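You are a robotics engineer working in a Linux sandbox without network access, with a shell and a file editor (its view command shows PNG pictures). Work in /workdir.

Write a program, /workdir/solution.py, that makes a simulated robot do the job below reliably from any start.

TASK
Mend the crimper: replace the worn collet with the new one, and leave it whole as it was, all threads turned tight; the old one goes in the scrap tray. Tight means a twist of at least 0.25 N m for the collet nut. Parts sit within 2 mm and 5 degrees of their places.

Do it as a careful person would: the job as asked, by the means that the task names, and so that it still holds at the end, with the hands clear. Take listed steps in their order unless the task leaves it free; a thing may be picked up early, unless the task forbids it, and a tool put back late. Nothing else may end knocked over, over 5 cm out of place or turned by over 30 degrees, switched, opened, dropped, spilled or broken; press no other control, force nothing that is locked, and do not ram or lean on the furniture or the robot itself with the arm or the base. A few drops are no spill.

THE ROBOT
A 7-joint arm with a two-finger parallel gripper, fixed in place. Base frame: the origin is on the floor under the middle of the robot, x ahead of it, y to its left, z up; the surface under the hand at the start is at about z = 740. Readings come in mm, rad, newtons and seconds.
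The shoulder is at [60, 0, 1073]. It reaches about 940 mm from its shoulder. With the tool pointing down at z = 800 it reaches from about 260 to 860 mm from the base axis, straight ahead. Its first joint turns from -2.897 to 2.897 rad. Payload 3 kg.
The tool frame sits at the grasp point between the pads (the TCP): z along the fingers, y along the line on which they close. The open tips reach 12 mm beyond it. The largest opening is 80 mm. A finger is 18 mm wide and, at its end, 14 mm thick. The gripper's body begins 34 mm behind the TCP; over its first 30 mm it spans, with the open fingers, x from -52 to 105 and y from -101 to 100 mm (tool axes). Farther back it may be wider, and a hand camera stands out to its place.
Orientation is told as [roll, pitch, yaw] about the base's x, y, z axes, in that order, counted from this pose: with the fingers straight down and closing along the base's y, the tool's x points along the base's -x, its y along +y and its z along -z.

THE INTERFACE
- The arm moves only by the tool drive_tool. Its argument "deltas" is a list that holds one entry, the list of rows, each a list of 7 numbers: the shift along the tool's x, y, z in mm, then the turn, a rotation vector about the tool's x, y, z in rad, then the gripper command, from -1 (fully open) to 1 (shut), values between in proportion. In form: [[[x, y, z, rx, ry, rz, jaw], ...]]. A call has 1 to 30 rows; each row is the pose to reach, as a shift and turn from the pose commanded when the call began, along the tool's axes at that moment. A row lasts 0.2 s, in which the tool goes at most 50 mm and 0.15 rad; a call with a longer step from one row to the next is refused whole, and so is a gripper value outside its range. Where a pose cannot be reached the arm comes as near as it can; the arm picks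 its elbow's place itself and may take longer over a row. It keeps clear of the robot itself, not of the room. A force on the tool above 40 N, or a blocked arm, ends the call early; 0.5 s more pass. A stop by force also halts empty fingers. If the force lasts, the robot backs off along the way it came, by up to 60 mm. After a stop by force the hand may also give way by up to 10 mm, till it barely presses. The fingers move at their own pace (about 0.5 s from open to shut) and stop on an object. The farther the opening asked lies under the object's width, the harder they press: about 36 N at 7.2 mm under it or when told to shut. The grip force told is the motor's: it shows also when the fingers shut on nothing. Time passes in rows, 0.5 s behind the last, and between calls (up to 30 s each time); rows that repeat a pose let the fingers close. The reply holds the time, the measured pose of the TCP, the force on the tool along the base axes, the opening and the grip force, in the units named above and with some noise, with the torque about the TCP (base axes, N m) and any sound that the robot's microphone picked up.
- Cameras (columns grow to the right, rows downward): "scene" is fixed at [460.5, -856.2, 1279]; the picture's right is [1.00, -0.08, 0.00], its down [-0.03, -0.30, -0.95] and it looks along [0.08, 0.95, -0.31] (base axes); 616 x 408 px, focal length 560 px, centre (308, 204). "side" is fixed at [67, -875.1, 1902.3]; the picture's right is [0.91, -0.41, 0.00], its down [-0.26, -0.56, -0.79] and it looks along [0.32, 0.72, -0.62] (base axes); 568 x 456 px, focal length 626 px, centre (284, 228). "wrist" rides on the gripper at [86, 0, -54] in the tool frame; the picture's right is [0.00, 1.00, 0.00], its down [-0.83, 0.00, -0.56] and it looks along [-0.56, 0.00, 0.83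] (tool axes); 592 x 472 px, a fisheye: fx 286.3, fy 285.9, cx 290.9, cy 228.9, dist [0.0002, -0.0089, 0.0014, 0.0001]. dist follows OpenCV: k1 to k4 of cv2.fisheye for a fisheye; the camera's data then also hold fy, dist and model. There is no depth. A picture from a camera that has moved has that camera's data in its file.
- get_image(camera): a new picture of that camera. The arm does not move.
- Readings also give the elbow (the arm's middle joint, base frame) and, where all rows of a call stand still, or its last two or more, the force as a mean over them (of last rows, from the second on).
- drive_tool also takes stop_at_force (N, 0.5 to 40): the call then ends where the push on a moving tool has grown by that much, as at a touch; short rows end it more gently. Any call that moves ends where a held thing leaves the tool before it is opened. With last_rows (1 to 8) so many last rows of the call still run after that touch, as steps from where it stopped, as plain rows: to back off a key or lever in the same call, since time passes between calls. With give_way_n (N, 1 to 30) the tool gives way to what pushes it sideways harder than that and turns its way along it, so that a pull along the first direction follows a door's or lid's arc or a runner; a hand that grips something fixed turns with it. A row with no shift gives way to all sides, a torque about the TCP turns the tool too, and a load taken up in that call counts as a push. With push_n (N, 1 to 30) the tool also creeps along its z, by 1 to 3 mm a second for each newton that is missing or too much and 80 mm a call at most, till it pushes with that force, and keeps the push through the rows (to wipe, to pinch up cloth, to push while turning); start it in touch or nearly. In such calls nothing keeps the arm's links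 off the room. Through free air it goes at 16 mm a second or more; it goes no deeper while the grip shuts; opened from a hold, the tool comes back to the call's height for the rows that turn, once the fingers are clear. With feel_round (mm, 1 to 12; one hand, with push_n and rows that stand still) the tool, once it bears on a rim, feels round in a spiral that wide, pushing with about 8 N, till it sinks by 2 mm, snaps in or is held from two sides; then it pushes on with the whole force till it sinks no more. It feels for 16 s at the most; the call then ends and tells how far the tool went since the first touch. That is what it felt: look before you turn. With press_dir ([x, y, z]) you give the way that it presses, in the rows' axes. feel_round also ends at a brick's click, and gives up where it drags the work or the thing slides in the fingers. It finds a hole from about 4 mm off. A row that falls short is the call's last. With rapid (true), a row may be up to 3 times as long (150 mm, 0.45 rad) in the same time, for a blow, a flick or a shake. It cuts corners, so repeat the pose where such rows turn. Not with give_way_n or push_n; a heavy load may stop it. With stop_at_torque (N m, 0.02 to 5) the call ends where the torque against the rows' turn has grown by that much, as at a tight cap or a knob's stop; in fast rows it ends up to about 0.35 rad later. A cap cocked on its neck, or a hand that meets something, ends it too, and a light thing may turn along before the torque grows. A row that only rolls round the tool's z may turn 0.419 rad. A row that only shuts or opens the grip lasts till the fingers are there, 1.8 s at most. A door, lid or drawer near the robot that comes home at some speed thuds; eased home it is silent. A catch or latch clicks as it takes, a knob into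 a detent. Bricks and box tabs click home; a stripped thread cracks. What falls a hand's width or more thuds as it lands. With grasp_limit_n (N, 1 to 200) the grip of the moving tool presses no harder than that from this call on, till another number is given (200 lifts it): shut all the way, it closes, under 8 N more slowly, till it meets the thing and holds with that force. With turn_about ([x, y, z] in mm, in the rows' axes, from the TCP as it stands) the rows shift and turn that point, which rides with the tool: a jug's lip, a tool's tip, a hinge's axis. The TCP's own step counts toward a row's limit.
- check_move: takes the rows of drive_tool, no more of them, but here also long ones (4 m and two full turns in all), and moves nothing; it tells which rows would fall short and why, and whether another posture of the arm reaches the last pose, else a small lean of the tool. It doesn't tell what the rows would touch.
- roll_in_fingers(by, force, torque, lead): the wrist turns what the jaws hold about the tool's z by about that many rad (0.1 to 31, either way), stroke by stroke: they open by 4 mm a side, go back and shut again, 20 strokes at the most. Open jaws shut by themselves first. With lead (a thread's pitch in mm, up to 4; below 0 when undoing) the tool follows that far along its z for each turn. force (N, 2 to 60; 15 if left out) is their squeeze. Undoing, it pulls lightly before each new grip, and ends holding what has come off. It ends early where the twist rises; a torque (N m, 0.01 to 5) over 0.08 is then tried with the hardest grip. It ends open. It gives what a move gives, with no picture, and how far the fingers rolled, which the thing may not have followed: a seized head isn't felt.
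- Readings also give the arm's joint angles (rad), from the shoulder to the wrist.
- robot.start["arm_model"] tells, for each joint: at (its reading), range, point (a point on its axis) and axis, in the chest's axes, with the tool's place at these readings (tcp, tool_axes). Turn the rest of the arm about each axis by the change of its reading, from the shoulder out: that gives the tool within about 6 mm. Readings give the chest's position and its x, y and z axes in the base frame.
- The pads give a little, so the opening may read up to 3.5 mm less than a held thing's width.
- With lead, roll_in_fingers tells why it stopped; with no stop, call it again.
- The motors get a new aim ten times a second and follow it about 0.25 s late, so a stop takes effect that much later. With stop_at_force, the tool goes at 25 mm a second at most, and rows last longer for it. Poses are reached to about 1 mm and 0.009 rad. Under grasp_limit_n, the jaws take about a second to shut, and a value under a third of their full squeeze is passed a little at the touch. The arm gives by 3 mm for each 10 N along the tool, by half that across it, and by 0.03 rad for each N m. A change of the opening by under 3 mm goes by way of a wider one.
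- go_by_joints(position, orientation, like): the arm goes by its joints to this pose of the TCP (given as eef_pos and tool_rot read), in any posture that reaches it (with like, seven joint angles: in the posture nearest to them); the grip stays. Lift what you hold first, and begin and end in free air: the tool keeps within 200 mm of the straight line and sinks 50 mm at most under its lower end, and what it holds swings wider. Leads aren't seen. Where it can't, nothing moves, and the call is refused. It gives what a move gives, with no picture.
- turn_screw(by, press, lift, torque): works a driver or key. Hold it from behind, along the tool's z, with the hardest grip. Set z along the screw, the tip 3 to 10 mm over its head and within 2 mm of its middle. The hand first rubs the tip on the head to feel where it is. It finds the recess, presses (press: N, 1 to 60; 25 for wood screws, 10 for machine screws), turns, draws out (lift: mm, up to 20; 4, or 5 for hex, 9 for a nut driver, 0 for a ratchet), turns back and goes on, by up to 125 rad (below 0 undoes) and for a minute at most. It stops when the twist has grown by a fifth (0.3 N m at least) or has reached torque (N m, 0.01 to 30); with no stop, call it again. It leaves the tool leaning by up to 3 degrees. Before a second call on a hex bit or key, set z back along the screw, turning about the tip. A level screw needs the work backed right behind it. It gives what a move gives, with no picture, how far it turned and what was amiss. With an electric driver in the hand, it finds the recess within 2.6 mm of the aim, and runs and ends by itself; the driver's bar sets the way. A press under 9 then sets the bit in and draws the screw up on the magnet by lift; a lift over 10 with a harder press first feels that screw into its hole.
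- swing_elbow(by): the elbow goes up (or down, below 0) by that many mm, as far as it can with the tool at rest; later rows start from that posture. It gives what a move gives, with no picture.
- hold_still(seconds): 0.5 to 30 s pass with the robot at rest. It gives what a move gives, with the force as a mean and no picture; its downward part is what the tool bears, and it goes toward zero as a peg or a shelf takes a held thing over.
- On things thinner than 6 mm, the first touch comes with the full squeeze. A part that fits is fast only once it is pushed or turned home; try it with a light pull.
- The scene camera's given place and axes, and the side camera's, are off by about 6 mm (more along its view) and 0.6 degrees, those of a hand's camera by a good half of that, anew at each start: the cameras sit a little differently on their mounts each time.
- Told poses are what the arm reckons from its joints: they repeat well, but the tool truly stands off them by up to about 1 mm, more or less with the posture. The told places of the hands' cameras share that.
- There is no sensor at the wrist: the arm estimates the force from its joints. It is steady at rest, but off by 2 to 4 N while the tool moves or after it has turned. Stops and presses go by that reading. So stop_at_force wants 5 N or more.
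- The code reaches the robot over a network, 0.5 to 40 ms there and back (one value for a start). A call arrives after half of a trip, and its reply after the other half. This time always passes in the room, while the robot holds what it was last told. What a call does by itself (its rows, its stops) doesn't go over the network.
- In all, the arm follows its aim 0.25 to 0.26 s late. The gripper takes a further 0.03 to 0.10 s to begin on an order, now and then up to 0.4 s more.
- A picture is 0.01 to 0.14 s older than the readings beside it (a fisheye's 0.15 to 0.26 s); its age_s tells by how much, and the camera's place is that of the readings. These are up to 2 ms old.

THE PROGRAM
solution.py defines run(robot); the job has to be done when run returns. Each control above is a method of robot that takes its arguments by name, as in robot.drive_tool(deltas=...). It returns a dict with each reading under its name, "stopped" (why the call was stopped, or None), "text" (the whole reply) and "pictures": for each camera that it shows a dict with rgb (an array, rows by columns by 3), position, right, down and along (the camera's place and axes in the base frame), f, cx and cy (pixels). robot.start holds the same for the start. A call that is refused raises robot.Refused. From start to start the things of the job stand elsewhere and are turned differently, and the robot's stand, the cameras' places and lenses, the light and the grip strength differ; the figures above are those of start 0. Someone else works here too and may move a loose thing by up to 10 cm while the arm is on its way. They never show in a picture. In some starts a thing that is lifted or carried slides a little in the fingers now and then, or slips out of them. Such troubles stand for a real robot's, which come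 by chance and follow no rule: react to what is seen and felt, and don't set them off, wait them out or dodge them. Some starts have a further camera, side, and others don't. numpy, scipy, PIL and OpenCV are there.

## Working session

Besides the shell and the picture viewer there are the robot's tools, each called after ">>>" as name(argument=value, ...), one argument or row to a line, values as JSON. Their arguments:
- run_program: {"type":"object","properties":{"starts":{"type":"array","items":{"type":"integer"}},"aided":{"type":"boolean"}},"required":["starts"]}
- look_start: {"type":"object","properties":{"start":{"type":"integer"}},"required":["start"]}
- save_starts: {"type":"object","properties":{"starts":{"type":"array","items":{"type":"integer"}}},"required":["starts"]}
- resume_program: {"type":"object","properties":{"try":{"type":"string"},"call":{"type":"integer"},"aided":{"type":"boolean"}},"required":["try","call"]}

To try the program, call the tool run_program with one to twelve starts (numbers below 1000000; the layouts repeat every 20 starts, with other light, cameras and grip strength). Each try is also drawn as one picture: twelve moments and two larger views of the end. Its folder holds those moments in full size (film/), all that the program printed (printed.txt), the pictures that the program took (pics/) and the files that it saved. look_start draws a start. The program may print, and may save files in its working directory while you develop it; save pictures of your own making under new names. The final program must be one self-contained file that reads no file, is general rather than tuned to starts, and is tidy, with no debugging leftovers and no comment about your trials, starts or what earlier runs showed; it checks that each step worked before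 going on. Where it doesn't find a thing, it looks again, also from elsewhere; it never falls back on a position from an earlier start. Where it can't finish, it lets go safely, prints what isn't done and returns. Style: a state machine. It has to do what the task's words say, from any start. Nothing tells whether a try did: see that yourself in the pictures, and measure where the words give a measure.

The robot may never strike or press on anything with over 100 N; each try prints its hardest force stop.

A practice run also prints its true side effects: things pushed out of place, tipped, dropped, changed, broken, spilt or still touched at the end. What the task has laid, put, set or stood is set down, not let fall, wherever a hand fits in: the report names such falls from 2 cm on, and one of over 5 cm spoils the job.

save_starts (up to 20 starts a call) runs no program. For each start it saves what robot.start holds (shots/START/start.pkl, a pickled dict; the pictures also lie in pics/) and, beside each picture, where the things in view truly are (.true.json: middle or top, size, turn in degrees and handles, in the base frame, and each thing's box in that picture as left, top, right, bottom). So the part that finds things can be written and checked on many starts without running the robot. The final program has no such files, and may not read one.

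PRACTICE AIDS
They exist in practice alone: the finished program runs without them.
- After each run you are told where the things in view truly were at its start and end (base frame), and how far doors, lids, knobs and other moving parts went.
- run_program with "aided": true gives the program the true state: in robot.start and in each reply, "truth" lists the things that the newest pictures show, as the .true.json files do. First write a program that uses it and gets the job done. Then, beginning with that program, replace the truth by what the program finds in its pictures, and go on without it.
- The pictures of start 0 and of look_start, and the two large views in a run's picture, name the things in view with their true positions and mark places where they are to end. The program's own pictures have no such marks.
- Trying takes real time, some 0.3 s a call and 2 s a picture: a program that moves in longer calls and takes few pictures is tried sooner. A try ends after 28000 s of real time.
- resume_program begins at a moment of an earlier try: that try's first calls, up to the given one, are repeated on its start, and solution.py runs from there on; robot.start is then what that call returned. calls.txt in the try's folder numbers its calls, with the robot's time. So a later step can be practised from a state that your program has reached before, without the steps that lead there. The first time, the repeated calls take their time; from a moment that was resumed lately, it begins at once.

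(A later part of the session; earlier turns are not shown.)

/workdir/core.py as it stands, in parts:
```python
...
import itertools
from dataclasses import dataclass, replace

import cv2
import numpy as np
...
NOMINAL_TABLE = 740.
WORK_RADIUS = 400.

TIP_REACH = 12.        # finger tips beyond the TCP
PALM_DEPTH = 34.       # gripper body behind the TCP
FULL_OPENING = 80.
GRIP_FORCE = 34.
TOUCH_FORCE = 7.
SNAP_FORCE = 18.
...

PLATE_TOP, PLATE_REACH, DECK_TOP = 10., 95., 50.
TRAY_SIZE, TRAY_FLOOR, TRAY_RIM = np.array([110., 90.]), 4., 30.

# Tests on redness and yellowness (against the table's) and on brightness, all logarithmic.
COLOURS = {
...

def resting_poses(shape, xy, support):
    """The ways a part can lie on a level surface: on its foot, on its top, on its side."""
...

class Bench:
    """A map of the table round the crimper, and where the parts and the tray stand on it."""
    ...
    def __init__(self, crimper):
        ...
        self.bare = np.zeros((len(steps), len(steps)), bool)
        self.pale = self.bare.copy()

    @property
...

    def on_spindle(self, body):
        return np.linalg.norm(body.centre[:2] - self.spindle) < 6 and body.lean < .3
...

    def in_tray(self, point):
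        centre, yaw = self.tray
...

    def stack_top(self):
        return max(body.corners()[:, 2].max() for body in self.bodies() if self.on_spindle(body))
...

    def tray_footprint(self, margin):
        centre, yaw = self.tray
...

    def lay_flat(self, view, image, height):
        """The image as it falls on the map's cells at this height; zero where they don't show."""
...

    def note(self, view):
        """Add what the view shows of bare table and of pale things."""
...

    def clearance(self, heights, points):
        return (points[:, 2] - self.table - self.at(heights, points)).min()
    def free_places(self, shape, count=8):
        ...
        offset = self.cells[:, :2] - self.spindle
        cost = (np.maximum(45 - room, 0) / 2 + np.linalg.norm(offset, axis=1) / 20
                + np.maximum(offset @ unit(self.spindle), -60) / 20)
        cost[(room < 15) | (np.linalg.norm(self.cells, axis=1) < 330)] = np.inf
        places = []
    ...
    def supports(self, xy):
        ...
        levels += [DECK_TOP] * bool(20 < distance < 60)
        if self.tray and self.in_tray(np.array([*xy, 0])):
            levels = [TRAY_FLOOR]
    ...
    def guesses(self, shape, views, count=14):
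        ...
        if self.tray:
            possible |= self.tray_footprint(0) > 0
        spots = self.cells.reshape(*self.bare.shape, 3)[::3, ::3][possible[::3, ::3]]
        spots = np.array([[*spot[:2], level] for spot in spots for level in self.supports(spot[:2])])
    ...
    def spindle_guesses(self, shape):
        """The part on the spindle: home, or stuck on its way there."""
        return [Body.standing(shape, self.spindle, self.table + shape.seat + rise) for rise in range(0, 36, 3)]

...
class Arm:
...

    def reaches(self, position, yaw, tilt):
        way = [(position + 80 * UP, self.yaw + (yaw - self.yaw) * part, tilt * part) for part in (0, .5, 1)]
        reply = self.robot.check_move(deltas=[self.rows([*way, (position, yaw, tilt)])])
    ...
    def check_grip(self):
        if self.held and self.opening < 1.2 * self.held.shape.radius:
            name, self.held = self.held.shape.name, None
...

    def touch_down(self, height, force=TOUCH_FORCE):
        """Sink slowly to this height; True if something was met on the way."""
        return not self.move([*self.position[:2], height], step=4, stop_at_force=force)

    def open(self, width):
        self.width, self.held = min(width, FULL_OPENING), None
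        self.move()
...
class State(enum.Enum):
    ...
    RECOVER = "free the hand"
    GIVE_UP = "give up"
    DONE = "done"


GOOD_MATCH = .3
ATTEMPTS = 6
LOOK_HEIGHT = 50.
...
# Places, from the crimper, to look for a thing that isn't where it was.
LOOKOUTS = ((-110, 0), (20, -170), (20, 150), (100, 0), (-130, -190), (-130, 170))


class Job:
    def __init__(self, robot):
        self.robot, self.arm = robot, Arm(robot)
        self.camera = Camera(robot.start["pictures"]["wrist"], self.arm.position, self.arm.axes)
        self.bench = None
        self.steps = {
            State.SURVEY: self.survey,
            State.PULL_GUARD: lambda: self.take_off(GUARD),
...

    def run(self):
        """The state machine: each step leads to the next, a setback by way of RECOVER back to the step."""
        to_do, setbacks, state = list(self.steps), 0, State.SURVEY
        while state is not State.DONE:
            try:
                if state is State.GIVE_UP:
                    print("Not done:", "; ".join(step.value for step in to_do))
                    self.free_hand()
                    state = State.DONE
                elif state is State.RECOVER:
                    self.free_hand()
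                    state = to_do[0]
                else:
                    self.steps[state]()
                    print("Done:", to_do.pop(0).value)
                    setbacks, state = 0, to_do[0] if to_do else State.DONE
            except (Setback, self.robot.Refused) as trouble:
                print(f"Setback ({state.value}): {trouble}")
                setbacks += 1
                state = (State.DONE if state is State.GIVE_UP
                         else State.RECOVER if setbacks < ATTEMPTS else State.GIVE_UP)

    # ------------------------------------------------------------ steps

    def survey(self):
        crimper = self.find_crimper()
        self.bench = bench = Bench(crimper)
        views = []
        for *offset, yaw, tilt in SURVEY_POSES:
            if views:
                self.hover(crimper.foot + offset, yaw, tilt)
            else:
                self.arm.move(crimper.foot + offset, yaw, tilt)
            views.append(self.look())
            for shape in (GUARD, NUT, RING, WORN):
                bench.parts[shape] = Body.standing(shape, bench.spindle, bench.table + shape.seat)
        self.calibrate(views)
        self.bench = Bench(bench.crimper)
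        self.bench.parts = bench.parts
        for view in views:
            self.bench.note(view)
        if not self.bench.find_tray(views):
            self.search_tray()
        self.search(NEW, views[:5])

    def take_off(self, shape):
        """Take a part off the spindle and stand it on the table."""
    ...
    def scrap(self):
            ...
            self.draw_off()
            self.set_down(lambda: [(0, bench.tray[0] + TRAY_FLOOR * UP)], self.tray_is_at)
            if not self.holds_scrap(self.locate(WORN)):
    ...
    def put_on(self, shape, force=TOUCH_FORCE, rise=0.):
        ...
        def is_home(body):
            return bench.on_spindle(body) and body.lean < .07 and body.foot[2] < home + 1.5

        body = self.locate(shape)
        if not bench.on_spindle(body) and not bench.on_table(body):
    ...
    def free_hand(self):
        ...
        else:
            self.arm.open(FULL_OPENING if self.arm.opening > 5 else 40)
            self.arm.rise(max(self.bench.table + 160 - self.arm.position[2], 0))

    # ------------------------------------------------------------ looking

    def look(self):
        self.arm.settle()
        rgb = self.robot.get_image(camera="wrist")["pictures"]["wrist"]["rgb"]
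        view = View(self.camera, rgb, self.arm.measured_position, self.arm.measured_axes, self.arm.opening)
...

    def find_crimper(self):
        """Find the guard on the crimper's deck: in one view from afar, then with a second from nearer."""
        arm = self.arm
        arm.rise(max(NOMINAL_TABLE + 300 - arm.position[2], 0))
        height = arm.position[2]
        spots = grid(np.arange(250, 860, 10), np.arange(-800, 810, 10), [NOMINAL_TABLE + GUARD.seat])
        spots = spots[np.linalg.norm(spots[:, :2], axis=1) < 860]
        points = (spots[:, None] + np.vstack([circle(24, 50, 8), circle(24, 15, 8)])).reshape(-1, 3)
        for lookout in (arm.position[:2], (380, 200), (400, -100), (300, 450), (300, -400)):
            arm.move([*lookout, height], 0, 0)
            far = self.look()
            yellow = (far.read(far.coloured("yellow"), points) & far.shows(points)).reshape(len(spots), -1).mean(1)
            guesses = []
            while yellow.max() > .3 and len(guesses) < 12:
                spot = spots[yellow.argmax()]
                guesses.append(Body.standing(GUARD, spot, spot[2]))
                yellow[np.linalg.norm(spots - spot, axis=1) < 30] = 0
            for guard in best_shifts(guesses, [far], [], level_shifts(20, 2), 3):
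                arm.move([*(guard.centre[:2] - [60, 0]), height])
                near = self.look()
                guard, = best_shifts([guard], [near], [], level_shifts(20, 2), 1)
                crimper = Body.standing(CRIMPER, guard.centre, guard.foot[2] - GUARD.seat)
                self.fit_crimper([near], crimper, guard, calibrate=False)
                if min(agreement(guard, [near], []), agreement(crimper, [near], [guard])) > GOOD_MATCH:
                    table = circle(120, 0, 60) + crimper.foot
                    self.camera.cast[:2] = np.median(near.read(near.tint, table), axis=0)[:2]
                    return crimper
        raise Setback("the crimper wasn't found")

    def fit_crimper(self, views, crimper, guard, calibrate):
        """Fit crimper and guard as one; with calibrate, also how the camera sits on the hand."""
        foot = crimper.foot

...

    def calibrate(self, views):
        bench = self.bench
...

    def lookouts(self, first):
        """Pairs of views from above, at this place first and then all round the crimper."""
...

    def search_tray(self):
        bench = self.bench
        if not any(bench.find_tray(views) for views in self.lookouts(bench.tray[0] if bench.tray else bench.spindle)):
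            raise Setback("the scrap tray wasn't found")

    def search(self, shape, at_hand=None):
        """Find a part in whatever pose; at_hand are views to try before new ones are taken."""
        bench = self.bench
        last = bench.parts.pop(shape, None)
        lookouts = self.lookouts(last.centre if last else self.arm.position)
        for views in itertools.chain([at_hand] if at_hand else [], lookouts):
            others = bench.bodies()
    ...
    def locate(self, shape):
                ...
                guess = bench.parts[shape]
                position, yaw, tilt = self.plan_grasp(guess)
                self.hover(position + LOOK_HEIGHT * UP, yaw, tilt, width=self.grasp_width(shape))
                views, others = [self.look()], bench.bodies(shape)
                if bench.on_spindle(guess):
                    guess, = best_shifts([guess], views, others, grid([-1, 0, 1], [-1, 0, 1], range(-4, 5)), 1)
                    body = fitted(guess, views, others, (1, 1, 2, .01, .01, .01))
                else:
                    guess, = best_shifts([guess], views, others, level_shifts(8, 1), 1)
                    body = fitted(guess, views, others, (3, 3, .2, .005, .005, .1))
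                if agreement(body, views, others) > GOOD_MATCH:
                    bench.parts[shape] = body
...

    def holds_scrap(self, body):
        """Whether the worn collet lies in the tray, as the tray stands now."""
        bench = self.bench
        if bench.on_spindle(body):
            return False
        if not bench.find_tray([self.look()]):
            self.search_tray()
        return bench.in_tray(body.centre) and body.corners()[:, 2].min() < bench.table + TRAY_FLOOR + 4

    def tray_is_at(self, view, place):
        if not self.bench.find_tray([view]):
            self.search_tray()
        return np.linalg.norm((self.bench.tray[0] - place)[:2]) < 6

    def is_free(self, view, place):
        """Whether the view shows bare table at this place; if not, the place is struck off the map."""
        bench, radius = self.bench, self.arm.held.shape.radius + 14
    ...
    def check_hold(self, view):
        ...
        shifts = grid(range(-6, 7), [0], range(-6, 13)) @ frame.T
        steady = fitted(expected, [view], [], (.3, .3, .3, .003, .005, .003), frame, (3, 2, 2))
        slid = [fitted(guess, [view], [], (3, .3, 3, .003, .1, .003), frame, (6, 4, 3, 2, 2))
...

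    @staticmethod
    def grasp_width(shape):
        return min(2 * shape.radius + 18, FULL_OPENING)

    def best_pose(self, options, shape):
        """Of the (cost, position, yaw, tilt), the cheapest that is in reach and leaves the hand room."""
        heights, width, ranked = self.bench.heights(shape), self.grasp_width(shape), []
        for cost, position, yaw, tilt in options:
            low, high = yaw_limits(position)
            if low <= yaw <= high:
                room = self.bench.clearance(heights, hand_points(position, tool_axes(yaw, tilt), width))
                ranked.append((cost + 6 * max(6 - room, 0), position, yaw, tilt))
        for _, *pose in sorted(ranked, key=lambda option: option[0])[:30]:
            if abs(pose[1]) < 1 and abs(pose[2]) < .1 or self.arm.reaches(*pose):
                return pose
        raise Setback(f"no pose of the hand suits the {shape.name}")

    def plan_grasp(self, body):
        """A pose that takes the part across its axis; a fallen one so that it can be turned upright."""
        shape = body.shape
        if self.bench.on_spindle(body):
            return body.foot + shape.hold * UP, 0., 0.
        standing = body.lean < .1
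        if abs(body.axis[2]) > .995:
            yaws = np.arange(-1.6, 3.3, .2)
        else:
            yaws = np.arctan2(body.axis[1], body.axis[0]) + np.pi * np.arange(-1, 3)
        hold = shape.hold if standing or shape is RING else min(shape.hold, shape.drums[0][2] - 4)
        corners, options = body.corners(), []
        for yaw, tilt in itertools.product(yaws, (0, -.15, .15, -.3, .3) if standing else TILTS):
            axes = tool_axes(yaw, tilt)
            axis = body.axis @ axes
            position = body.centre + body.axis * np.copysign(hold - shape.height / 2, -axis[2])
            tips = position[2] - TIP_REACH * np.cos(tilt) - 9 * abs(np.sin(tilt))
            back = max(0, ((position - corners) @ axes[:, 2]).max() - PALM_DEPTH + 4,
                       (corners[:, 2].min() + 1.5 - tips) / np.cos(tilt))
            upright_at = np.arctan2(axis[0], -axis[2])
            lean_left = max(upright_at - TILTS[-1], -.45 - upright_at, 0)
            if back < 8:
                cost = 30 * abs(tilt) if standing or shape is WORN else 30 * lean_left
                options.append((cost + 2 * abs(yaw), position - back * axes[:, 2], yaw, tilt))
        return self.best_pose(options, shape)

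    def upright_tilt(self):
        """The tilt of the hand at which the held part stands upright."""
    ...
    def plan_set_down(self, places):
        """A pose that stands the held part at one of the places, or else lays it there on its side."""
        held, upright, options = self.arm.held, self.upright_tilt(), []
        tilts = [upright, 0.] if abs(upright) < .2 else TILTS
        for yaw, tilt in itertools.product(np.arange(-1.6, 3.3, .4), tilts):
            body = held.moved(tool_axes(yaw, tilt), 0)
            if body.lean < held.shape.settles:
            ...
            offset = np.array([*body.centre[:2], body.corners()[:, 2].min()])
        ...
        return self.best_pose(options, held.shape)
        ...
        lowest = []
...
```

View /workdir/pics/t.png

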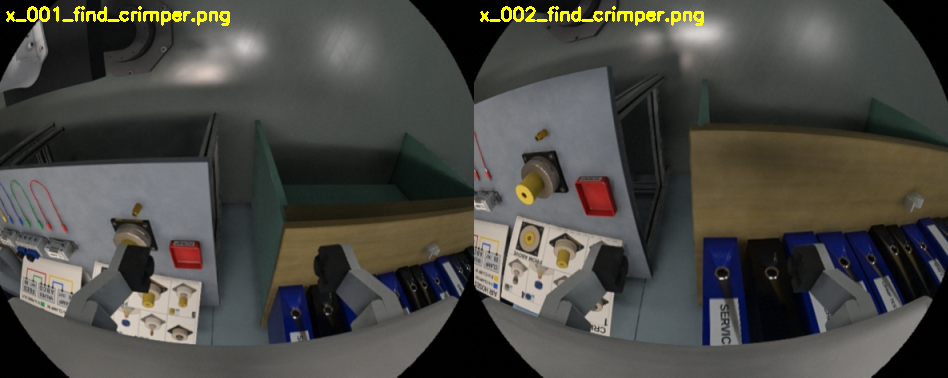

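```bash
cd /workdir && python3 - <<'E'
def sub(s,a,b,n=1):
    assert s.count(a)==n,(s.count(a),a); return s.replace(a,b)
def between(s,a,b,new):
    i=s.index(a); j=s.index(b,i); return s[:i]+new+s[j:]
# ---------------- p1
s=open('p1_vision.py').read()
s=sub(s,'''
PLATE_TOP, PLATE_REACH, DECK_TOP = 10., 95., 50.
TRAY_SIZE, TRAY_FLOOR, TRAY_RIM = np.array([110., 90.]), 4., 30.
''','''TRAY = Shape("scrap tray", ((55, 0, 30),), (), "red")

PLATE_TOP, PLATE_REACH, DECK_TOP = 10., 95., 50.
TRAY_SIZE, TRAY_FLOOR = np.array([110., 90.]), 4.
LEAFLET_SLOPE = 1.45
''')
s=sub(s,'''def resting_poses(''','''class Tray(Body):
    """An open box, long along its own x."""

    def rectangle(self, margin, height):
        return self.to_world(grid((-1, 1), (-1, 1), [1]) * [*(TRAY_SIZE / 2 + margin), height])

    def holds(self, point):
        return (abs((point - self.centre) @ self.axes)[:2] < TRAY_SIZE / 2 - 5).all()

    def inner_points(self):
        return self.to_world(grid((-.8, -.4, 0, .4, .8), (-.8, 0, .8), [1]) * [*TRAY_SIZE / 2, TRAY.height])

    def hides(self, points, eye):
        return np.zeros(len(points), bool)

    def outline(self, eye):
        """The straight stretches of its rim, and of its base where a wall faces the eye."""
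        local_eye, points, tangents = (eye - self.foot) @ self.axes, [], []
        for across, side in itertools.product((0, 1), (-1, 1)):
            normal, along = side * np.eye(3)[across], np.eye(3)[1 - across]
            half_width, half_length = TRAY_SIZE[across] / 2, TRAY_SIZE[1 - across] / 2
            edge = np.outer(np.arange(9 - half_length, half_length - 8, 3), along) + normal * half_width
            for height in (TRAY.height - 1, 1) if local_eye @ normal > half_width + 15 else (TRAY.height - 1,):
                points.append(edge + height * UP)
                tangents.append(np.tile(along, (len(edge), 1)))
        return np.vstack(points), np.vstack(tangents)


def resting_poses(''')
open('p1_vision.py','w').write(s)
# ---------------- p2
s=open('p2_bench.py').read()
s=sub(s,'''        self.pale = self.bare.copy()
''','''        self.pale, self.beyond, self.aside = self.bare.copy(), self.bare.copy(), self.bare.copy()
''')
s=between(s,'    def in_tray(self, point):','    def stack_top','')
s=between(s,'    def tray_footprint(self, margin):','    def lay_flat','')
s=between(s,'    def note(self, view):','    def clearance(','''    def find_edges(self, views):
        """Mark what lies beyond the table's edges: long lines that show at the same place in all views."""
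        steep = sum(self.lay_flat(view, np.minimum(view.steepness, .5), 0) for view in views)
        steep /= np.maximum(sum(self.lay_flat(view, np.ones_like(view.steepness), 0) for view in views), 1)
        middle, span, room = len(steep) // 2, int(190 / self.CELL), int(100 / self.CELL)
        for quarter_turns, lines in ((0, slice(middle - span, middle + span)),
                                     (1, slice(middle - room, middle + span)),
                                     (3, slice(middle - span, middle + room))):
            profile = np.percentile(np.rot90(steep, quarter_turns)[lines, :middle - room], 15, axis=0)
            if profile.max() > .15:
                edge = np.flatnonzero(profile > .6 * profile.max()).max()
                np.rot90(self.beyond, quarter_turns)[:, :edge] = True
                if quarter_turns:
                    np.rot90(self.aside, quarter_turns)[:, :max(edge - room, 0)] = True

    def note(self, view):
        """Add what the view shows of bare table and of pale things."""
        bare = self.lay_flat(view, view.bare_table(), 0) & ~self.beyond
        if bare.any() and (not self.bare.any() or self.bare[bare].mean() > .5):
            light = self.lay_flat(view, view.tint[..., 2], 0)
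            self.bare |= bare
            self.pale |= light > np.median(light[bare]) - .1

    def find_tray(self, views, others):
        """Fit the tray where it stood, or else to a large red patch; False if it isn't in the views."""
        def guesses():
            if self.tray:
                yield self.tray
            for view in views:
                red = self.lay_flat(view, view.coloured("red"), TRAY.height / 2) & ~self.beyond
                red = cv2.morphologyEx(red.astype(np.uint8), cv2.MORPH_OPEN, disc(5))
                for middle in cv2.connectedComponentsWithStats(red)[3][1:]:
                    centre = np.array([*(self.origin + middle * self.CELL), self.table + TRAY.height / 2])
                    turned = [Tray(TRAY, centre, turn(UP * yaw)) for yaw in np.arange(0, np.pi, .08)]
                    yield from best_shifts(best_shifts(turned, views, others, level_shifts(24, 2), 6),
                                           views, others, level_shifts(6, 1), 1)

        for guess in guesses():
            tray = fitted(guess, views, others, (6, 6, .01, 1e-4, 1e-4, .1), reaches=(10, 6, 4, 3, 2))
            if agreement(tray, views, others) > 1.8 * GOOD_MATCH:
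                self.tray = tray
                return True
        return False

    def heights(self, but=None):
        """How high things stand over each cell."""
        known = self.footprint(circle(PLATE_REACH + 15, 0, 24) + self.crimper.foot)
        for body in self.parts.values():
            known |= cv2.dilate(self.footprint(body.corners()), disc(8))
        if self.tray:
            known |= self.footprint(self.tray.rectangle(25, 0))
        free = cv2.dilate((self.bare | self.beyond).astype(np.uint8), disc(1))
        unknown = 1 - free
        heights = unknown * PLATE_TOP
        if but in self.parts:
            own = cv2.dilate(self.footprint(self.parts[but].corners()), disc(6))
            heights[cv2.morphologyEx(unknown & ~own, cv2.MORPH_CLOSE, disc(3)) < own] = 0
        heights[cv2.morphologyEx(unknown & ~known, cv2.MORPH_OPEN, disc(4)) > 0] = 85
        # Large pale things are leaflets, which lean back from their foot.
        pale = cv2.morphologyEx(unknown & self.pale & ~known, cv2.MORPH_OPEN, disc(3))
        leaflet = cv2.morphologyEx(unknown & ~known, cv2.MORPH_OPEN, disc(16)) & cv2.dilate(pale, disc(15))
        leaflet = cv2.dilate(leaflet, disc(10)) & cv2.morphologyEx(unknown, cv2.MORPH_OPEN, disc(8))
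        heights = np.where(leaflet, np.minimum(LEAFLET_SLOPE * self.distance_to(free & self.bare), 280), heights)
        heights[self.aside] = 120
        if self.tray:
            heights[self.footprint(self.tray.rectangle(0, 0)) > 0] = TRAY.height
            heights[self.footprint(self.tray.rectangle(-5, 0)) > 0] = TRAY_FLOOR
        for body in self.bodies(but):
            for corners in body.corners().reshape(len(body.shape.drums), -1, 3):
                heights = np.maximum(heights, self.footprint(corners) * (corners[:, 2].max() - self.table))
        return heights

''')
s=sub(s,"        if self.tray and self.in_tray(np.array([*xy, 0])):","        if self.tray and self.tray.holds(np.array([*xy, 0])):")
s=sub(s,"            possible |= self.tray_footprint(0) > 0\n","            possible |= self.footprint(self.tray.rectangle(0, 0)) > 0\n")
s=sub(s,"        cost[(room < 15) |","        cost[(room < 20) |")
s=sub(s,"np.maximum(45 - room, 0) / 2","np.maximum(50 - room, 0) / 2")
s=sub(s,"        if self.held and self.opening < 1.2 * self.held.shape.radius:","        if self.held and self.opening < 6:")
s=sub(s,'''[*self.position[:2], height], step=4, stop_at_force=force)''','''[*self.position[:2], height], step=step, stop_at_force=force)''')
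s=sub(s,"force=TOUCH_FORCE):","force=TOUCH_FORCE, step=3.):")
open('p2_bench.py','w').write(s)
# ---------------- p3
s=open('p3_job.py').read()
s=sub(s,"GOOD_MATCH = .3\n","")
s=sub(s,'''    GIVE_UP = "give up"
''','''    GIVE_UP = "give up"
    LET_GO = "let go where the hand is"
''')
s=between(s,"    def run(self):","    # ------------------------------------------------------------ steps",'''    def run(self):
        """The state machine: each step leads to the next, a setback by way of RECOVER back to the step."""
        to_do, setbacks, state = list(self.steps), 0, State.SURVEY
        while state is not State.DONE:
            try:
                if state is State.RECOVER:
                    self.free_hand()
                    state = to_do[0]
                elif state is State.GIVE_UP:
                    print("Not done:", "; ".join(step.value for step in to_do))
                    self.free_hand()
                    state = State.DONE
                elif state is State.LET_GO:
                    self.let_go_here()
                    state = State.DONE
                else:
                    self.steps[state]()
                    print("Done:", to_do.pop(0).value)
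                    setbacks, state = 0, to_do[0] if to_do else State.DONE
            except (Setback, self.robot.Refused) as trouble:
                print(f"Setback ({state.value}): {trouble}")
                setbacks += 1
                way_out = {State.GIVE_UP: State.LET_GO, State.LET_GO: State.DONE}
                state = way_out.get(state, State.RECOVER if setbacks < ATTEMPTS else State.GIVE_UP)

''')
s=between(s,"    def survey(self):","    def take_off(",'''    def survey(self):
        self.bench = None
        crimper = self.find_crimper()
        views = []
        for *offset, yaw, tilt in SURVEY_POSES:
            self.arm.move(crimper.foot + offset, yaw, tilt)
            views.append(self.look())
        self.calibrate(views, crimper)
        self.bench = bench = Bench(crimper)
        for shape in (GUARD, NUT, RING, WORN):
            bench.parts[shape] = bench.fitted_part(shape)
        bench.find_edges(views)
        for view in views:
            bench.note(view)
        if not bench.find_tray(views[:5], bench.bodies()):
            self.search_tray()
        self.search(NEW, views[:5])

''')
s=sub(s,"self.set_down(lambda: [(0, bench.tray[0] + TRAY_FLOOR * UP)], self.tray_is_at)","self.set_down(lambda: [(0, bench.tray.foot + TRAY_FLOOR * UP)], self.tray_is_at)")
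s=sub(s,"body.foot[2] < home + 1.5\n\n","body.foot[2] < home + 2.5\n\n")
s=sub(s,'''            self.arm.rise(max(self.bench.table + 160 - self.arm.position[2], 0))
''','''            self.arm.rise(max(self.bench.table + 160 - self.arm.position[2], 0))

    def let_go_here(self):
        """The last resort: lower what the hand holds till it rests on something."""
        if self.arm.held and self.arm.touch_down(self.bench.table):
            self.let_go()
''')
s=between(s,"    def find_crimper(self):","    def fit_crimper(",'''    def find_crimper(self):
        """Find the guard on the crimper's deck: in one view from afar, then with a second from nearer."""
        arm = self.arm
        arm.rise(max(NOMINAL_TABLE + 300 - arm.position[2], 0))
        height = arm.position[2]
        spots = grid(np.arange(250, 800, 10), np.arange(-600, 610, 10), [NOMINAL_TABLE + GUARD.seat])
        spots = spots[np.linalg.norm(spots[:, :2], axis=1) < 830]
        points = (spots[:, None] + np.vstack([circle(24, 50, 8), circle(24, 15, 8)])).reshape(-1, 3)
        for lookout in ((430, 200), (430, 50), (380, 350), (430, -150), (380, -350)):
            arm.move([*lookout, height], 0, 0)
            far = self.look()
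            yellow = (far.read(far.coloured("yellow"), points) & far.shows(points)).reshape(len(spots), -1).mean(1)
            guesses = []
            while yellow.max() > .3 and len(guesses) < 40:
                spot = spots[yellow.argmax()]
                guesses.append(Body.standing(GUARD, spot, spot[2]))
                yellow[np.linalg.norm(spots - spot, axis=1) < 30] = 0
            for guard in best_shifts(guesses, [far], [], level_shifts(20, 2), 3):
                if agreement(fitted(guard, [far], [], (5, 5, 5, 1e-4, 1e-4, 1e-4)), [far], []) < GOOD_MATCH:
                    continue
                arm.move([*(guard.centre[:2] - [60, 0]), height])
                near = self.look()
                guard, = best_shifts([guard], [near], [], level_shifts(20, 2), 1)
                crimper = Body.standing(CRIMPER, guard.centre, guard.foot[2] - GUARD.seat)
                self.fit_crimper([near], crimper, guard, calibrate=False)
                if min(agreement(guard, [near], []), agreement(crimper, [near], [guard])) > GOOD_MATCH:
                    table = circle(120, 0, 60) + crimper.foot
                    self.camera.cast[:2] = np.median(near.read(near.tint, table), axis=0)[:2]
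                    return Body.standing(CRIMPER, crimper.centre, NOMINAL_TABLE)
        raise Setback("the crimper wasn't found")

''')
s=between(s,"    def calibrate(self, views):","    def lookouts(",'''    def calibrate(self, views, crimper):
        guard = Body.standing(GUARD, crimper.centre, crimper.foot[2] + GUARD.seat)
        self.fit_crimper(views, crimper, guard, calibrate=True)
        if min(agreement(guard, [view], []) for view in views) < GOOD_MATCH:
            self.camera.correct(np.zeros(6))
            raise Setback("the views of the crimper don't agree")

''')
s=between(s,"    def search_tray(self):","    def search(self",'''    def search_tray(self):
        bench = self.bench
        for views in self.lookouts(bench.tray.centre if bench.tray else bench.spindle):
            if bench.find_tray(views, self.in_the_way()):
                return
        raise Setback("the scrap tray wasn't found")

    def in_the_way(self):
        return [*self.bench.bodies(), *([self.arm.load] if self.arm.held else [])]

''')
s=sub(s,'''                    guess, = best_shifts([guess], views, others, grid([-1, 0, 1], [-1, 0, 1], range(-4, 5)), 1)
                    body = fitted(guess, views, others, (1, 1, 2, .01, .01, .01))
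                else:
                    guess, = best_shifts([guess], views, others, level_shifts(8, 1), 1)
                    body = fitted(guess, views, others, (3, 3, .2, .005, .005, .1))
''','''                    guess, = best_shifts([guess], views, others, grid([0], [0], np.arange(-7, 7.1, .5)), 1)
                    guess = fitted(guess, views, others, (.01, 1, 2, 1e-4, 1e-4, 1e-4))
                    if shape is not NUT and abs(guess.foot[2] - bench.table - shape.seat) < 2:
                        guess = bench.fitted_part(shape)
                else:
                    guess, = best_shifts([guess], views, others, level_shifts(8, 1), 1)
                body = fitted(guess, views, others, (3, 3, .01, 1e-3, 1e-3, .1))
''')
s=between(s,"    def holds_scrap(self, body):","    def is_free(",'''    def holds_scrap(self, body):
        """Whether the worn collet lies in the tray, as the tray stands now."""
        bench = self.bench
        if bench.on_spindle(body):
            return False
        if not bench.find_tray([self.look()], bench.bodies()):
            self.search_tray()
        return bench.tray.holds(body.centre) and body.corners()[:, 2].min() < bench.table + TRAY_FLOOR + 4

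    def tray_is_at(self, view, place):
        if not self.bench.find_tray([view], self.in_the_way()):
            self.search_tray()
            return False
        return np.linalg.norm((self.bench.tray.centre - place)[:2]) < 4

''')
s=sub(s,"steady = fitted(expected, [view], [], (.3, .3, .3, .003, .005, .003), frame, (3, 2, 2))","steady = fitted(expected, [view], [], (.5, .3, .05, 1e-3, 1e-3, 1e-3), frame, (3, 2, 2))")
s=between(s,"    @staticmethod\n    def grasp_width","    def upright_tilt",'''    def best_pose(self, options, shape):
        """Of the (cost, pose), the cheapest that is in reach and leaves the hand room."""
        bench, ranked = self.bench, []
        heights = bench.heights(shape)
        maps = [(heights, 12), (cv2.dilate(heights, disc(1)), 1), (cv2.dilate(heights, disc(3)), 1)]
        for cost, pose in options:
            low, high = yaw_limits(pose.position)
            if low <= pose.yaw <= high:
                points = hand_points(pose.position, tool_axes(pose.yaw, pose.tilt), pose.width)
                cost += sum(weight * max(4 - bench.clearance(layer, points), 0) for layer, weight in maps)
                ranked.append((cost + 80 * sum(pose.is_like(other) for other in self.blocked), pose))
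        for _, pose in sorted(ranked, key=lambda option: option[0])[:40]:
            if abs(pose.yaw) < 1 and abs(pose.tilt) < .1 or self.arm.reaches(pose):
                return pose
        raise Setback(f"no pose of the hand suits the {shape.name}")

    def plan_grasp(self, body):
        """A pose that takes the part; a fallen one across its axis if there is room, else by its ends."""
        shape = body.shape
        width = min(2 * shape.radius + GRASP_PLAY, FULL_OPENING)
        if self.bench.on_spindle(body):
            return Pose(body.foot + shape.hold * UP, 0., 0., width)
        standing, heading = body.lean < .1, np.arctan2(body.axis[1], body.axis[0])
        yaws = np.arange(-1.6, 3.3, .2) if abs(body.axis[2]) > .995 else heading + np.pi * np.arange(-1, 3)
        hold = shape.hold if standing or shape is RING else min(shape.hold, shape.drums[0][2] - 4)
        options = []
        for yaw, tilt in itertools.product(yaws, (0, -.15, .15, -.3, .3) if standing else TILTS):
            axis = body.axis @ tool_axes(yaw, tilt)
            position = body.centre + body.axis * np.copysign(hold - shape.height / 2, -axis[2])
            upright_at = np.arctan2(axis[0], -axis[2])
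            lean_left = max(upright_at - TILTS[-1], -.45 - upright_at, 0)
            cost = 30 * abs(tilt) if standing or shape is WORN else 30 * lean_left
            options += [(cost + extra, Pose(position, yaw, tilt, width - extra)) for extra in (0, 10)]
        if abs(body.axis[2]) < .3:
            for yaw, tilt, aside in itertools.product(heading + np.pi * np.arange(-1.5, 2), TILTS[::2], (-5, 0, 5)):
                position = body.centre + aside * tool_axes(yaw, 0)[:, 0]
                options.append((70 + 10 * abs(tilt) + abs(aside), Pose(position, yaw, tilt, shape.height + 14)))
        options = [(cost + 2 * abs(pose.yaw), pose.drawn_back(body)) for cost, pose in options]
        return self.best_pose([option for option in options if option[1]], shape)

''')
s=sub(s,'''            options += [(cost + place_cost + 2 * abs(yaw), place - offset, yaw, tilt) for place_cost, place in places]''',
'''            options += [(cost + place_cost + 2 * abs(yaw), Pose(place - offset, yaw, tilt, width))
                        for place_cost, place in places]''')
s=sub(s,'''        held, upright, options = self.arm.held, self.upright_tilt(), []
        tilts = [upright, 0.] if abs(upright) < .2 else TILTS
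''','''        held, upright, options = self.arm.held, self.upright_tilt(), []
        width = self.arm.opening + GRASP_PLAY
        tilts = [0.] if abs(held.axis[1]) > .7 else [upright, 0.] if abs(upright) < .2 else TILTS
''')
s=sub(s,"        heights = np.maximum(bench.heights(), 50)\n","        heights = np.maximum(cv2.dilate(bench.heights(), disc(3)), 50)\n")
s=sub(s,'''                position, yaw, tilt = self.plan_grasp(guess)
                self.hover(position + LOOK_HEIGHT * UP, yaw, tilt, width=self.grasp_width(shape))
''','''                position, yaw, tilt, width = self.plan_grasp(guess)
                self.hover(position + LOOK_HEIGHT * UP, yaw, tilt, width)
''')
s=between(s,"    def reach_down(self","    def draw_off",'''    def reach_down(self, pose):
        """From above a part, bring the open fingers round it."""
        arm, (position, yaw, tilt, arm.width) = self.arm, pose
        self.hover(position + LOOK_HEIGHT * UP, yaw, tilt)
        arm.move([*position[:2], arm.position[2]], yaw, tilt)
        if arm.touch_down(position[2], TOUCH_FORCE + 2, step=5) and arm.position[2] > position[2] + 3:
            self.blocked.append(pose)
            raise Setback("the fingers met something on their way down")

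    def grip(self, shape, span=None):
        self.arm.close()
        if abs(self.arm.opening + 1 - (span or 2 * shape.radius)) > 3.5:
            raise Setback(f"the fingers didn't close on the {shape.name}")

    def take(self, body):
        """From now on the gripped part rides with the hand, centred and squared by the pads."""
        arm = self.arm
        arm.take_load(body)
        axis = arm.held.axis
        squared = unit(axis * ([0, 1, 0] if abs(axis[1]) > .7 else [1, 0, 1]))
        arm.held.axes = turn(np.cross(axis, squared)) @ arm.held.axes
        arm.held.centre[1] = 0
        del self.bench.parts[body.shape]
        self.blocked.clear()

    def pick(self, body):
        pose = self.plan_grasp(body)
        self.reach_down(pose)
        self.grip(body.shape, body.shape.height if abs(body.axis @ self.arm.axes[:, 1]) > .7 else None)
        self.take(body)

''')
s=sub(s,'''        support = body.foot[2] if bench.on_spindle(body) else min(
            [*bench.supports(body.centre[:2]), bench.table], key=lambda level: abs(level - lowest))
        if body.lean < body.shape.settles:''','''        support = min([*bench.supports(body.centre[:2]), bench.table], key=lambda level: abs(level - lowest))
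        if bench.on_spindle(body):
            settled = Body.standing(body.shape, bench.spindle, body.foot[2])
        elif body.lean < body.shape.settles:''')
s=sub(s,"        self.arm.open(self.grasp_width(body.shape))\n","        self.arm.open()\n")
s=s.replace("arm.open(self.grasp_width(NUT))","arm.open()")
s=sub(s,"position, yaw, tilt = self.plan_set_down(places())","position, yaw, tilt, _ = self.plan_set_down(places())")
s=sub(s,"        self.reach_down(position, 0)\n","        self.reach_down(self.plan_grasp(nut))\n",2)
s=sub(s,"            self.arm.open(FULL_OPENING if self.arm.opening > 5 else 40)\n","            if self.arm.width == 0:\n                self.arm.open()\n")
s=sub(s,"        self.bench = None\n        self.steps","        self.bench = None\n        self.blocked = []         # grasps that ran into something\n        self.steps")
s=sub(s,"        seated = Body.standing(NUT, bench.spindle, bench.table + NUT.seat)\n","        seated = bench.fitted_part(NUT)\n")
s=sub(s,'''        for offset in np.vstack([np.zeros((2, 3)), circle(.8, 0, 6), circle(1.6, 0, 8)])[:, :2]:''','''        for offset in np.array(FEELING_PATTERN):''')
s=sub(s,'''

class Job:''','''
# Offsets at which a part is tried on the spindle; the camera judges x less well than y.
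FEELING_PATTERN = ((0, 0), (0, 0), (-.9, 0), (.9, 0), (0, -.8), (0, .8), (-1.8, 0), (1.8, 0),
                   (-1, -1), (1, 1), (-1, 1), (1, -1), (-2.8, 0), (2.8, 0), (0, -1.7), (0, 1.7))


class Job:''').replace("(-130, 170))\n\n# Off","(-130, 170))\n# Off")
open('p3_job.py','w').write(s)

s=open('p2_bench.py').read()
s=sub(s,'''    def on_spindle(self, body):''','''    def fitted_part(self, shape, rise=0.):
        return Body.standing(shape, self.spindle, self.table + shape.seat + rise)

    def on_spindle(self, body):''')
s=sub(s,"[Body.standing(shape, self.spindle, self.table + shape.seat + rise) for rise","[self.fitted_part(shape, rise) for rise")
s=sub(s,'''    def open(self, width):
        self.width, self.held = min(width, FULL_OPENING), None''','''    def open(self):
        self.width, self.held = min(self.opening + GRASP_PLAY, FULL_OPENING), None''')
s=sub(s,'''    def reaches(self, position, yaw, tilt):
''','''    def reaches(self, pose):
        position, yaw, tilt, _ = pose
''')
s=sub(s,'''class Bench:''','''class Pose(NamedTuple):
    """Where the hand is to be, and how far open."""
    position: np.ndarray
    yaw: float
    tilt: float
    width: float

    def is_like(self, other):
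        return (np.linalg.norm(self.position - other.position) < 15
                and abs(self.yaw - other.yaw) < .3 and abs(self.tilt - other.tilt) < .25)

    def drawn_back(self, body):
        """Moved back till the palm clears the body and the tips what it rests on; None if the pads would miss it."""
        along, corners = tool_axes(self.yaw, self.tilt)[:, 2], body.corners()
        tips = self.position[2] - TIP_REACH * np.cos(self.tilt) - 9 * abs(np.sin(self.tilt))
        back = max(0, ((self.position - corners) @ along).max() - PALM_DEPTH + 4,
                   (corners[:, 2].min() + 2 - tips) / np.cos(self.tilt))
        return self._replace(position=self.position - back * along) if back < 9 else None


class Bench:''')
open('p2_bench.py','w').write(s)
s=open('p1_vision.py').read()
s=sub(s,"from dataclasses import dataclass, replace\n","from dataclasses import dataclass, replace\nfrom typing import NamedTuple\n")
s=sub(s,"GRIP_FORCE = 34.\n","GRASP_PLAY = 18.       # by this much the fingers open wider than a part\nGRIP_FORCE = 34.\n")
s=sub(s,"WORK_RADIUS = 400.\n","WORK_RADIUS = 400.\nGOOD_MATCH = .3        # least agreement of a model with a picture\n")
open('p1_vision.py','w').write(s)
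E
./mk.sh harness; grep -n "grasp_width\|TRAY_RIM\|tray\[" core.py; cd dev; cat > f8.py <<'E'
from f7 import *; import time
ims=[]
for run in RUNS:
    b,vs=pickle.load(open(f'/tmp/sv_{run}.pkl','rb')); cr=b.crimper; b=S.Bench(cr); b.parts[S.GUARD]=b.fitted_part(S.GUARD)
    b.find_edges(vs)
    for v in vs: b.note(v)
    t0=time.time(); ok=b.find_tray(vs[:5],b.bodies()); t=[v.truth['scrap top'] for v in vs if 'scrap top' in v.truth][0]
    print(run,ok,ok and (b.tray.centre[:2]-t['centre'][:2],round((np.degrees(np.arctan2(b.tray.axes[1,0],b.tray.axes[0,0]))-t['yaw'])%180),np.array([S.agreement(b.tray,[v],b.bodies()) for v in vs])),'%.1f'%(time.time()-t0))
    ims.append(hmap(b,b.heights(),1))
sheet(ims,6)
E
python3 f8.py
```

```text
Traceback (most recent call last):
  File "/workdir/dev/f8.py", line 7, in <module>
    t0=time.time(); ok=b.find_tray(vs[:5],b.bodies()); t=[v.truth['scrap top'] for v in vs if 'scrap top' in v.truth][0]
                                                         ~~~~~~~~~~~~~~~~~~~~~~~~~~~~~~~~~~~~~~~~~~~~~~~~~~~~~~~~~~~~^^^
IndexError: list index out of range
```

```bash
cd /workdir/dev; python3 - <<'E'
import pickle
d=pickle.load(open('/workdir/runs/023_start0/x_003_survey.pkl','rb')); print([t for t in d['truth'] if 'scrap' in t['name']])
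E
sed -i "s/t=\[v.truth\['scrap top'\] for v in vs if 'scrap top' in v.truth\]\[0\]/t=[v.truth['scrap tray'] for v in vs if 'scrap tray' in v.truth][0]/" f8.py; python3 f8.py
```

```text
[{'name': 'scrap', 'top': [643.0, 145.0, 744.0], 'size': [84.0, 104.0], 'yaw': 95.0}, {'name': 'scrap tray', 'centre': [643.0, 145.0, 755.0], 'size': [90.0, 110.0, 30.0], 'yaw': 95.0, 'tilt': 0, 'foot_top_z': [740.0, 770.0]}]
023_start0 True (array([-0.68, -0.43]), 90, array([0.94, 0.97, 0.  , 0.98, 0.98, 0.92, 0.95, 0.96])) 0.9
023_start2 True (array([-0.31, -0.6 ]), 89, array([0.93, 0.95, 0.44, 0.89, 0.94, 0.85, 0.93, 0.92])) 0.7
023_start3 True (array([-0.22,  1.49]), 90, array([0.93, 0.86, 0.87, 0.88, 0.92, 0.51, 0.94, 0.93])) 1.0
023_start4 True (array([-2.18, -0.28]), 90, array([0.93, 0.88, 0.96, 0.91, 0.86, 0.71, 0.92, 0.87])) 0.8
023_start5 True (array([ 2.97, -0.26]), 90, array([0.9 , 0.87, 0.94, 0.82, 0.96, 0.59, 0.92, 0.92])) 0.9
023_start6 True (array([-1.74,  1.3 ]), 90, array([0.92, 0.9 , 0.9 , 0.87, 0.89, 0.55, 0.94, 0.92])) 1.0
018_start1 True (array([-1.82,  0.87]), 90, array([0.93, 0.92, 0.92, 0.8 , 0.9 , 0.63, 0.92, 0.9 ])) 0.9
024_start8 True (array([-0.29,  1.25]), 90, array([0.93, 0.92, 0.95, 0.78, 0.9 , 0.55, 0.94, 0.96])) 0.9
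024_start9 True (array([-0.01,  0.12]), 90, array([0.93, 0.93, 0.92, 0.91, 0.96, 0.63, 0.95, 0.96])) 0.7
024_start10 True (array([-1.48, -0.57]), 90, array([0.93, 0.92, 0.93, 0.84, 0.91, 0.52, 0.91, 0.88])) 0.7
024_start11 True (array([-1.17,  0.67]), 90, array([0.92, 0.88, 0.92, 0.87, 0.85, 0.52, 0.91, 0.9 ])) 0.7
024_start12 True (array([-1.48, -0.91]), 90, array([0.93, 0.89, 0.95, 0.89, 0.9 , 0.68, 0.92, 0.9 ])) 0.7
024_start13 True (array([0.35, 0.51]), 90, array([0.93, 0.93, 0.95, 0.89, 0.94, 0.62, 0.95, 0.95])) 0.7
024_start14 True (array([-1.8 ,  0.84]), 90, array([0.91, 0.87, 0.95, 0.87, 0.87, 0.62, 0.91, 0.9 ])) 0.8
024_start15 True (array([-2.41,  0.76]), 90, array([0.92, 0.84, 0.94, 0.87, 0.83, 0.55, 0.9 , 0.89])) 0.8
024_start16 True (array([-1.07,  0.28]), 90, array([0.92, 0.91, 0.95, 0.78, 0.87, 0.54, 0.9 , 0.89])) 0.8
024_start17 True (array([0.35, 0.28]), 90, array([0.92, 0.91, 0.91, 0.9 , 0.94, 0.57, 0.95, 0.96])) 0.7
024_start19 True (array([0.6 , 1.21]), 90, array([0.94, 0.88, 0.96, 0.83, 0.94, 0.57, 0.94, 0.96])) 0.7
```

View /workdir/pics/t.png

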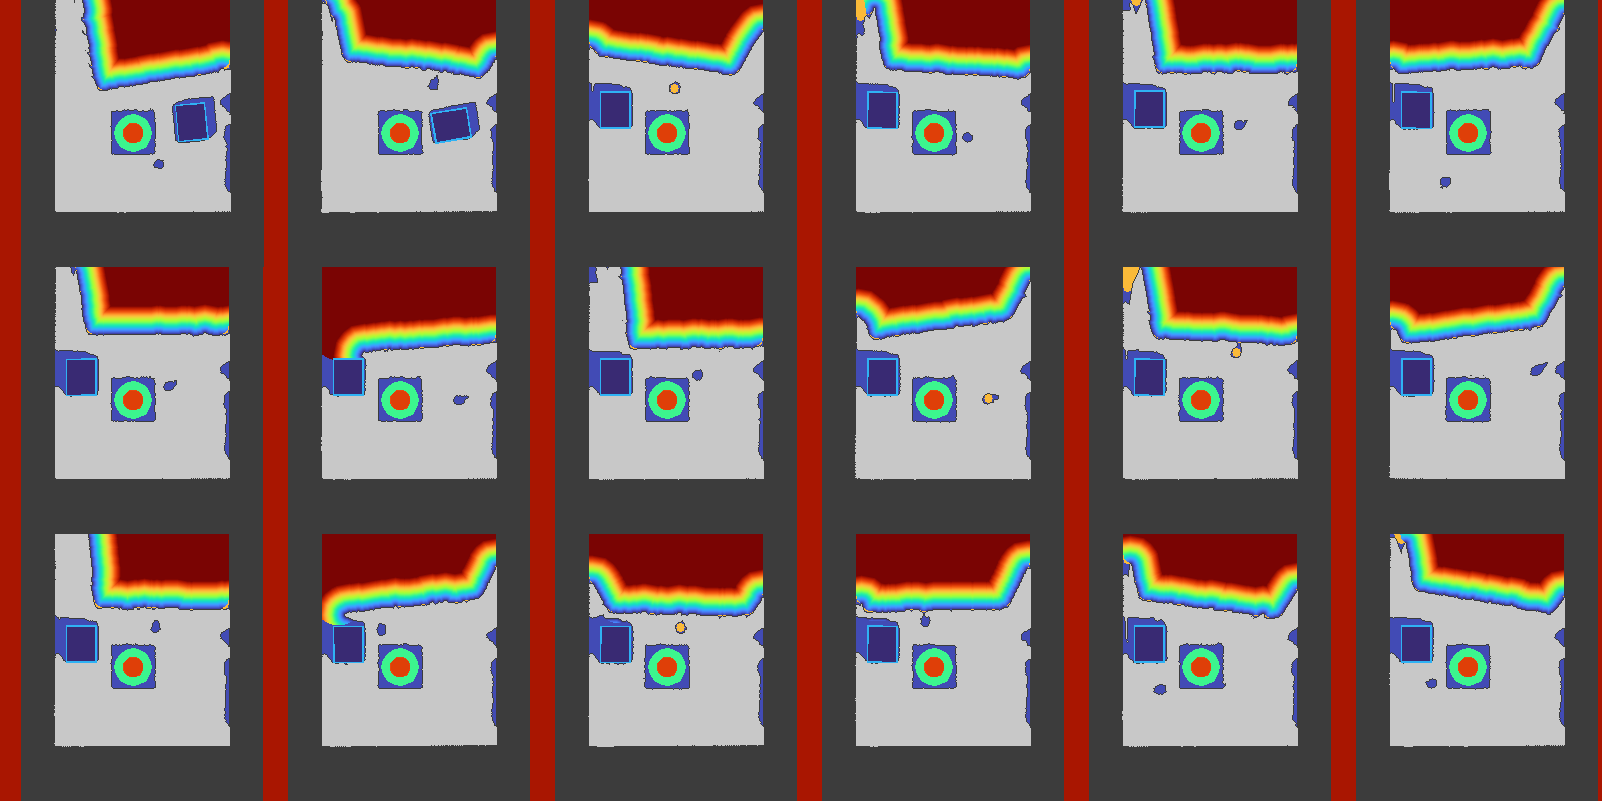

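```bash
cd /workdir && cat > dev/ed.py <<'E'
def sub(s,a,b,n=1):
    assert s.count(a)==n,(s.count(a),a); return s.replace(a,b)
def between(s,a,b,new):
    i=s.index(a); j=s.index(b,i); return s[:i]+new+s[j:]
class F:
    def __init__(s,n): s.p='/workdir/'+{1:'p1_vision.py',2:'p2_bench.py',3:'p3_job.py'}.get(n,n); s.t=open(s.p).read()
    def __enter__(s): return s
    def __exit__(s,e,*a):
        if e is None: open(s.p,'w').write(s.t)
    def sub(s,a,b,n=1): s.t=sub(s.t,a,b,n)
    def between(s,a,b,new): s.t=between(s.t,a,b,new)
E
cd dev; python3 - <<'E'
from ed import *
with F(2) as f:
    f.between('    def find_edges','    def note','''    def find_edges(self, views):
        """Mark what lies beyond the table's edges: long lines, alike in all views, with no table behind them."""
        def mean_of(image):
            seen = sum(self.lay_flat(view, np.ones_like(view.steepness), 0) for view in views)
            return sum(self.lay_flat(view, image(view), 0) for view in views) / np.maximum(seen, 1)

        steep, bare = mean_of(lambda view: np.minimum(view.steepness, .5)), mean_of(View.bare_table)
        middle, far, near = len(steep) // 2, int(190 / self.CELL), int(100 / self.CELL)
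        for turns, lines in ((0, slice(middle - far, middle + far)), (1, slice(middle - near, middle + far)),
                             (3, slice(middle - far, middle + near))):
            profile = np.percentile(np.rot90(steep, turns)[lines, :middle - near], 15, axis=0)
            edge = np.flatnonzero(profile >= .6 * profile.max()).max()
            if profile.max() > .15 and edge > 0 and np.rot90(bare, turns)[lines, :edge].mean() < .2:
                np.rot90(self.beyond, turns)[:, :edge] = True
                if turns:
                    np.rot90(self.aside, turns)[:, :max(edge - near, 0)] = True

''')
with F(3) as f:
    f.sub("        arm, (position, yaw, tilt, arm.width) = self.arm, pose\n        self.hover(position + LOOK_HEIGHT * UP, yaw, tilt)\n","        arm = self.arm\n        position, yaw, tilt, width = pose\n        self.hover(position + LOOK_HEIGHT * UP, yaw, tilt, width)\n")
with F('harness.py') as f:
    f.sub("wrap('calibrate',lambda r,v:print('  calibrated',job.bench.crimper.foot,job.camera.place-job.camera.told_place,np.array([S.agreement(job.bench.parts[S.GUARD],[x],[]) for x in v])))","wrap('calibrate',lambda r,v,c:print('  calibrated',c.foot,job.camera.place-job.camera.told_place))")
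    f.sub("def touch(h,*a):\n        r=td(h,*a)","def touch(h,*a,**k):\n        r=td(h,*a,**k)")
    f.sub("tray=j.bench.tray,","tray=j.bench.tray and (j.bench.tray.centre,np.arctan2(j.bench.tray.axes[1,0],j.bench.tray.axes[0,0])),beyond=np.packbits(j.bench.beyond),aside=np.packbits(j.bench.aside),")
    f.sub("b.tray=B['tray']\n","b.tray=S.Tray(S.TRAY,np.array([*B['tray'][0][:2],b.table+15]),S.turn(S.UP*B['tray'][1]))\n")
    f.sub("    b.bare,b.pale=un","    if 'beyond' in B: b.beyond,b.aside=un(B['beyond']),un(B['aside'])\n    b.bare,b.pale=un")
with F('dev/ld.py') as f:
    f.sub("    b.bare,b.pale=un","    if 'beyond' in B: b.beyond,b.aside=un(B['beyond']),un(B['aside'])\n    b.bare,b.pale=un")
E
cd ..; ./mk.sh harness; cd dev; cat > f9.py <<'E'
from f7 import *
for run in RUNS:
    b,vs=pickle.load(open(f'/tmp/sv_{run}.pkl','rb')); b=S.Bench(b.crimper); b.find_edges(vs)
    seen=sum(b.lay_flat(v,np.ones_like(v.steepness),0) for v in vs); bare=sum(b.lay_flat(v,v.bare_table(),0) for v in vs)/np.maximum(seen,1)
    r,c=np.nonzero(~b.beyond); print(run,(np.array([c.min(),c.max(),r.min(),r.max()])*3-400),'%.2f %.2f %.2f'%(bare[70:196,:52].mean(),bare[214:,70:166].mean(),bare[:36,70:166].mean()))
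E
python3 f9.py
```

```text
023_start0 [-238  398 -400  236] 0.00 0.00 0.39
023_start2 [-238  398 -400  236] 0.03 0.09 0.42
023_start3 [-235  398 -400  236] 0.00 0.00 0.47
023_start4 [-238  398 -400  236] 0.00 0.00 0.44
023_start5 [-238  398 -400  236] 0.00 0.00 0.46
023_start6 [-238  398 -400  236] 0.00 0.04 0.44
018_start1 [-238  398 -400  236] 0.00 0.00 0.46
024_start8 [-238  398 -400  236] 0.00 0.03 0.32
024_start9 [-238  398 -400  236] 0.00 0.00 0.45
024_start10 [-238  398 -400  236] 0.00 0.00 0.45
024_start11 [-238  398 -400  236] 0.00 0.00 0.44
024_start12 [-238  398 -400  236] 0.00 0.00 0.43
024_start13 [-238  398 -400  236] 0.00 0.00 0.44
024_start14 [-238  398 -400  236] 0.00 0.00 0.43
024_start15 [-238  398 -400  236] 0.00 0.00 0.44
024_start16 [-238  398 -400  236] 0.00 0.00 0.46
024_start17 [-238  398 -400  236] 0.00 0.00 0.43
024_start19 [-238  398 -400  236] 0.00 0.00 0.46
```

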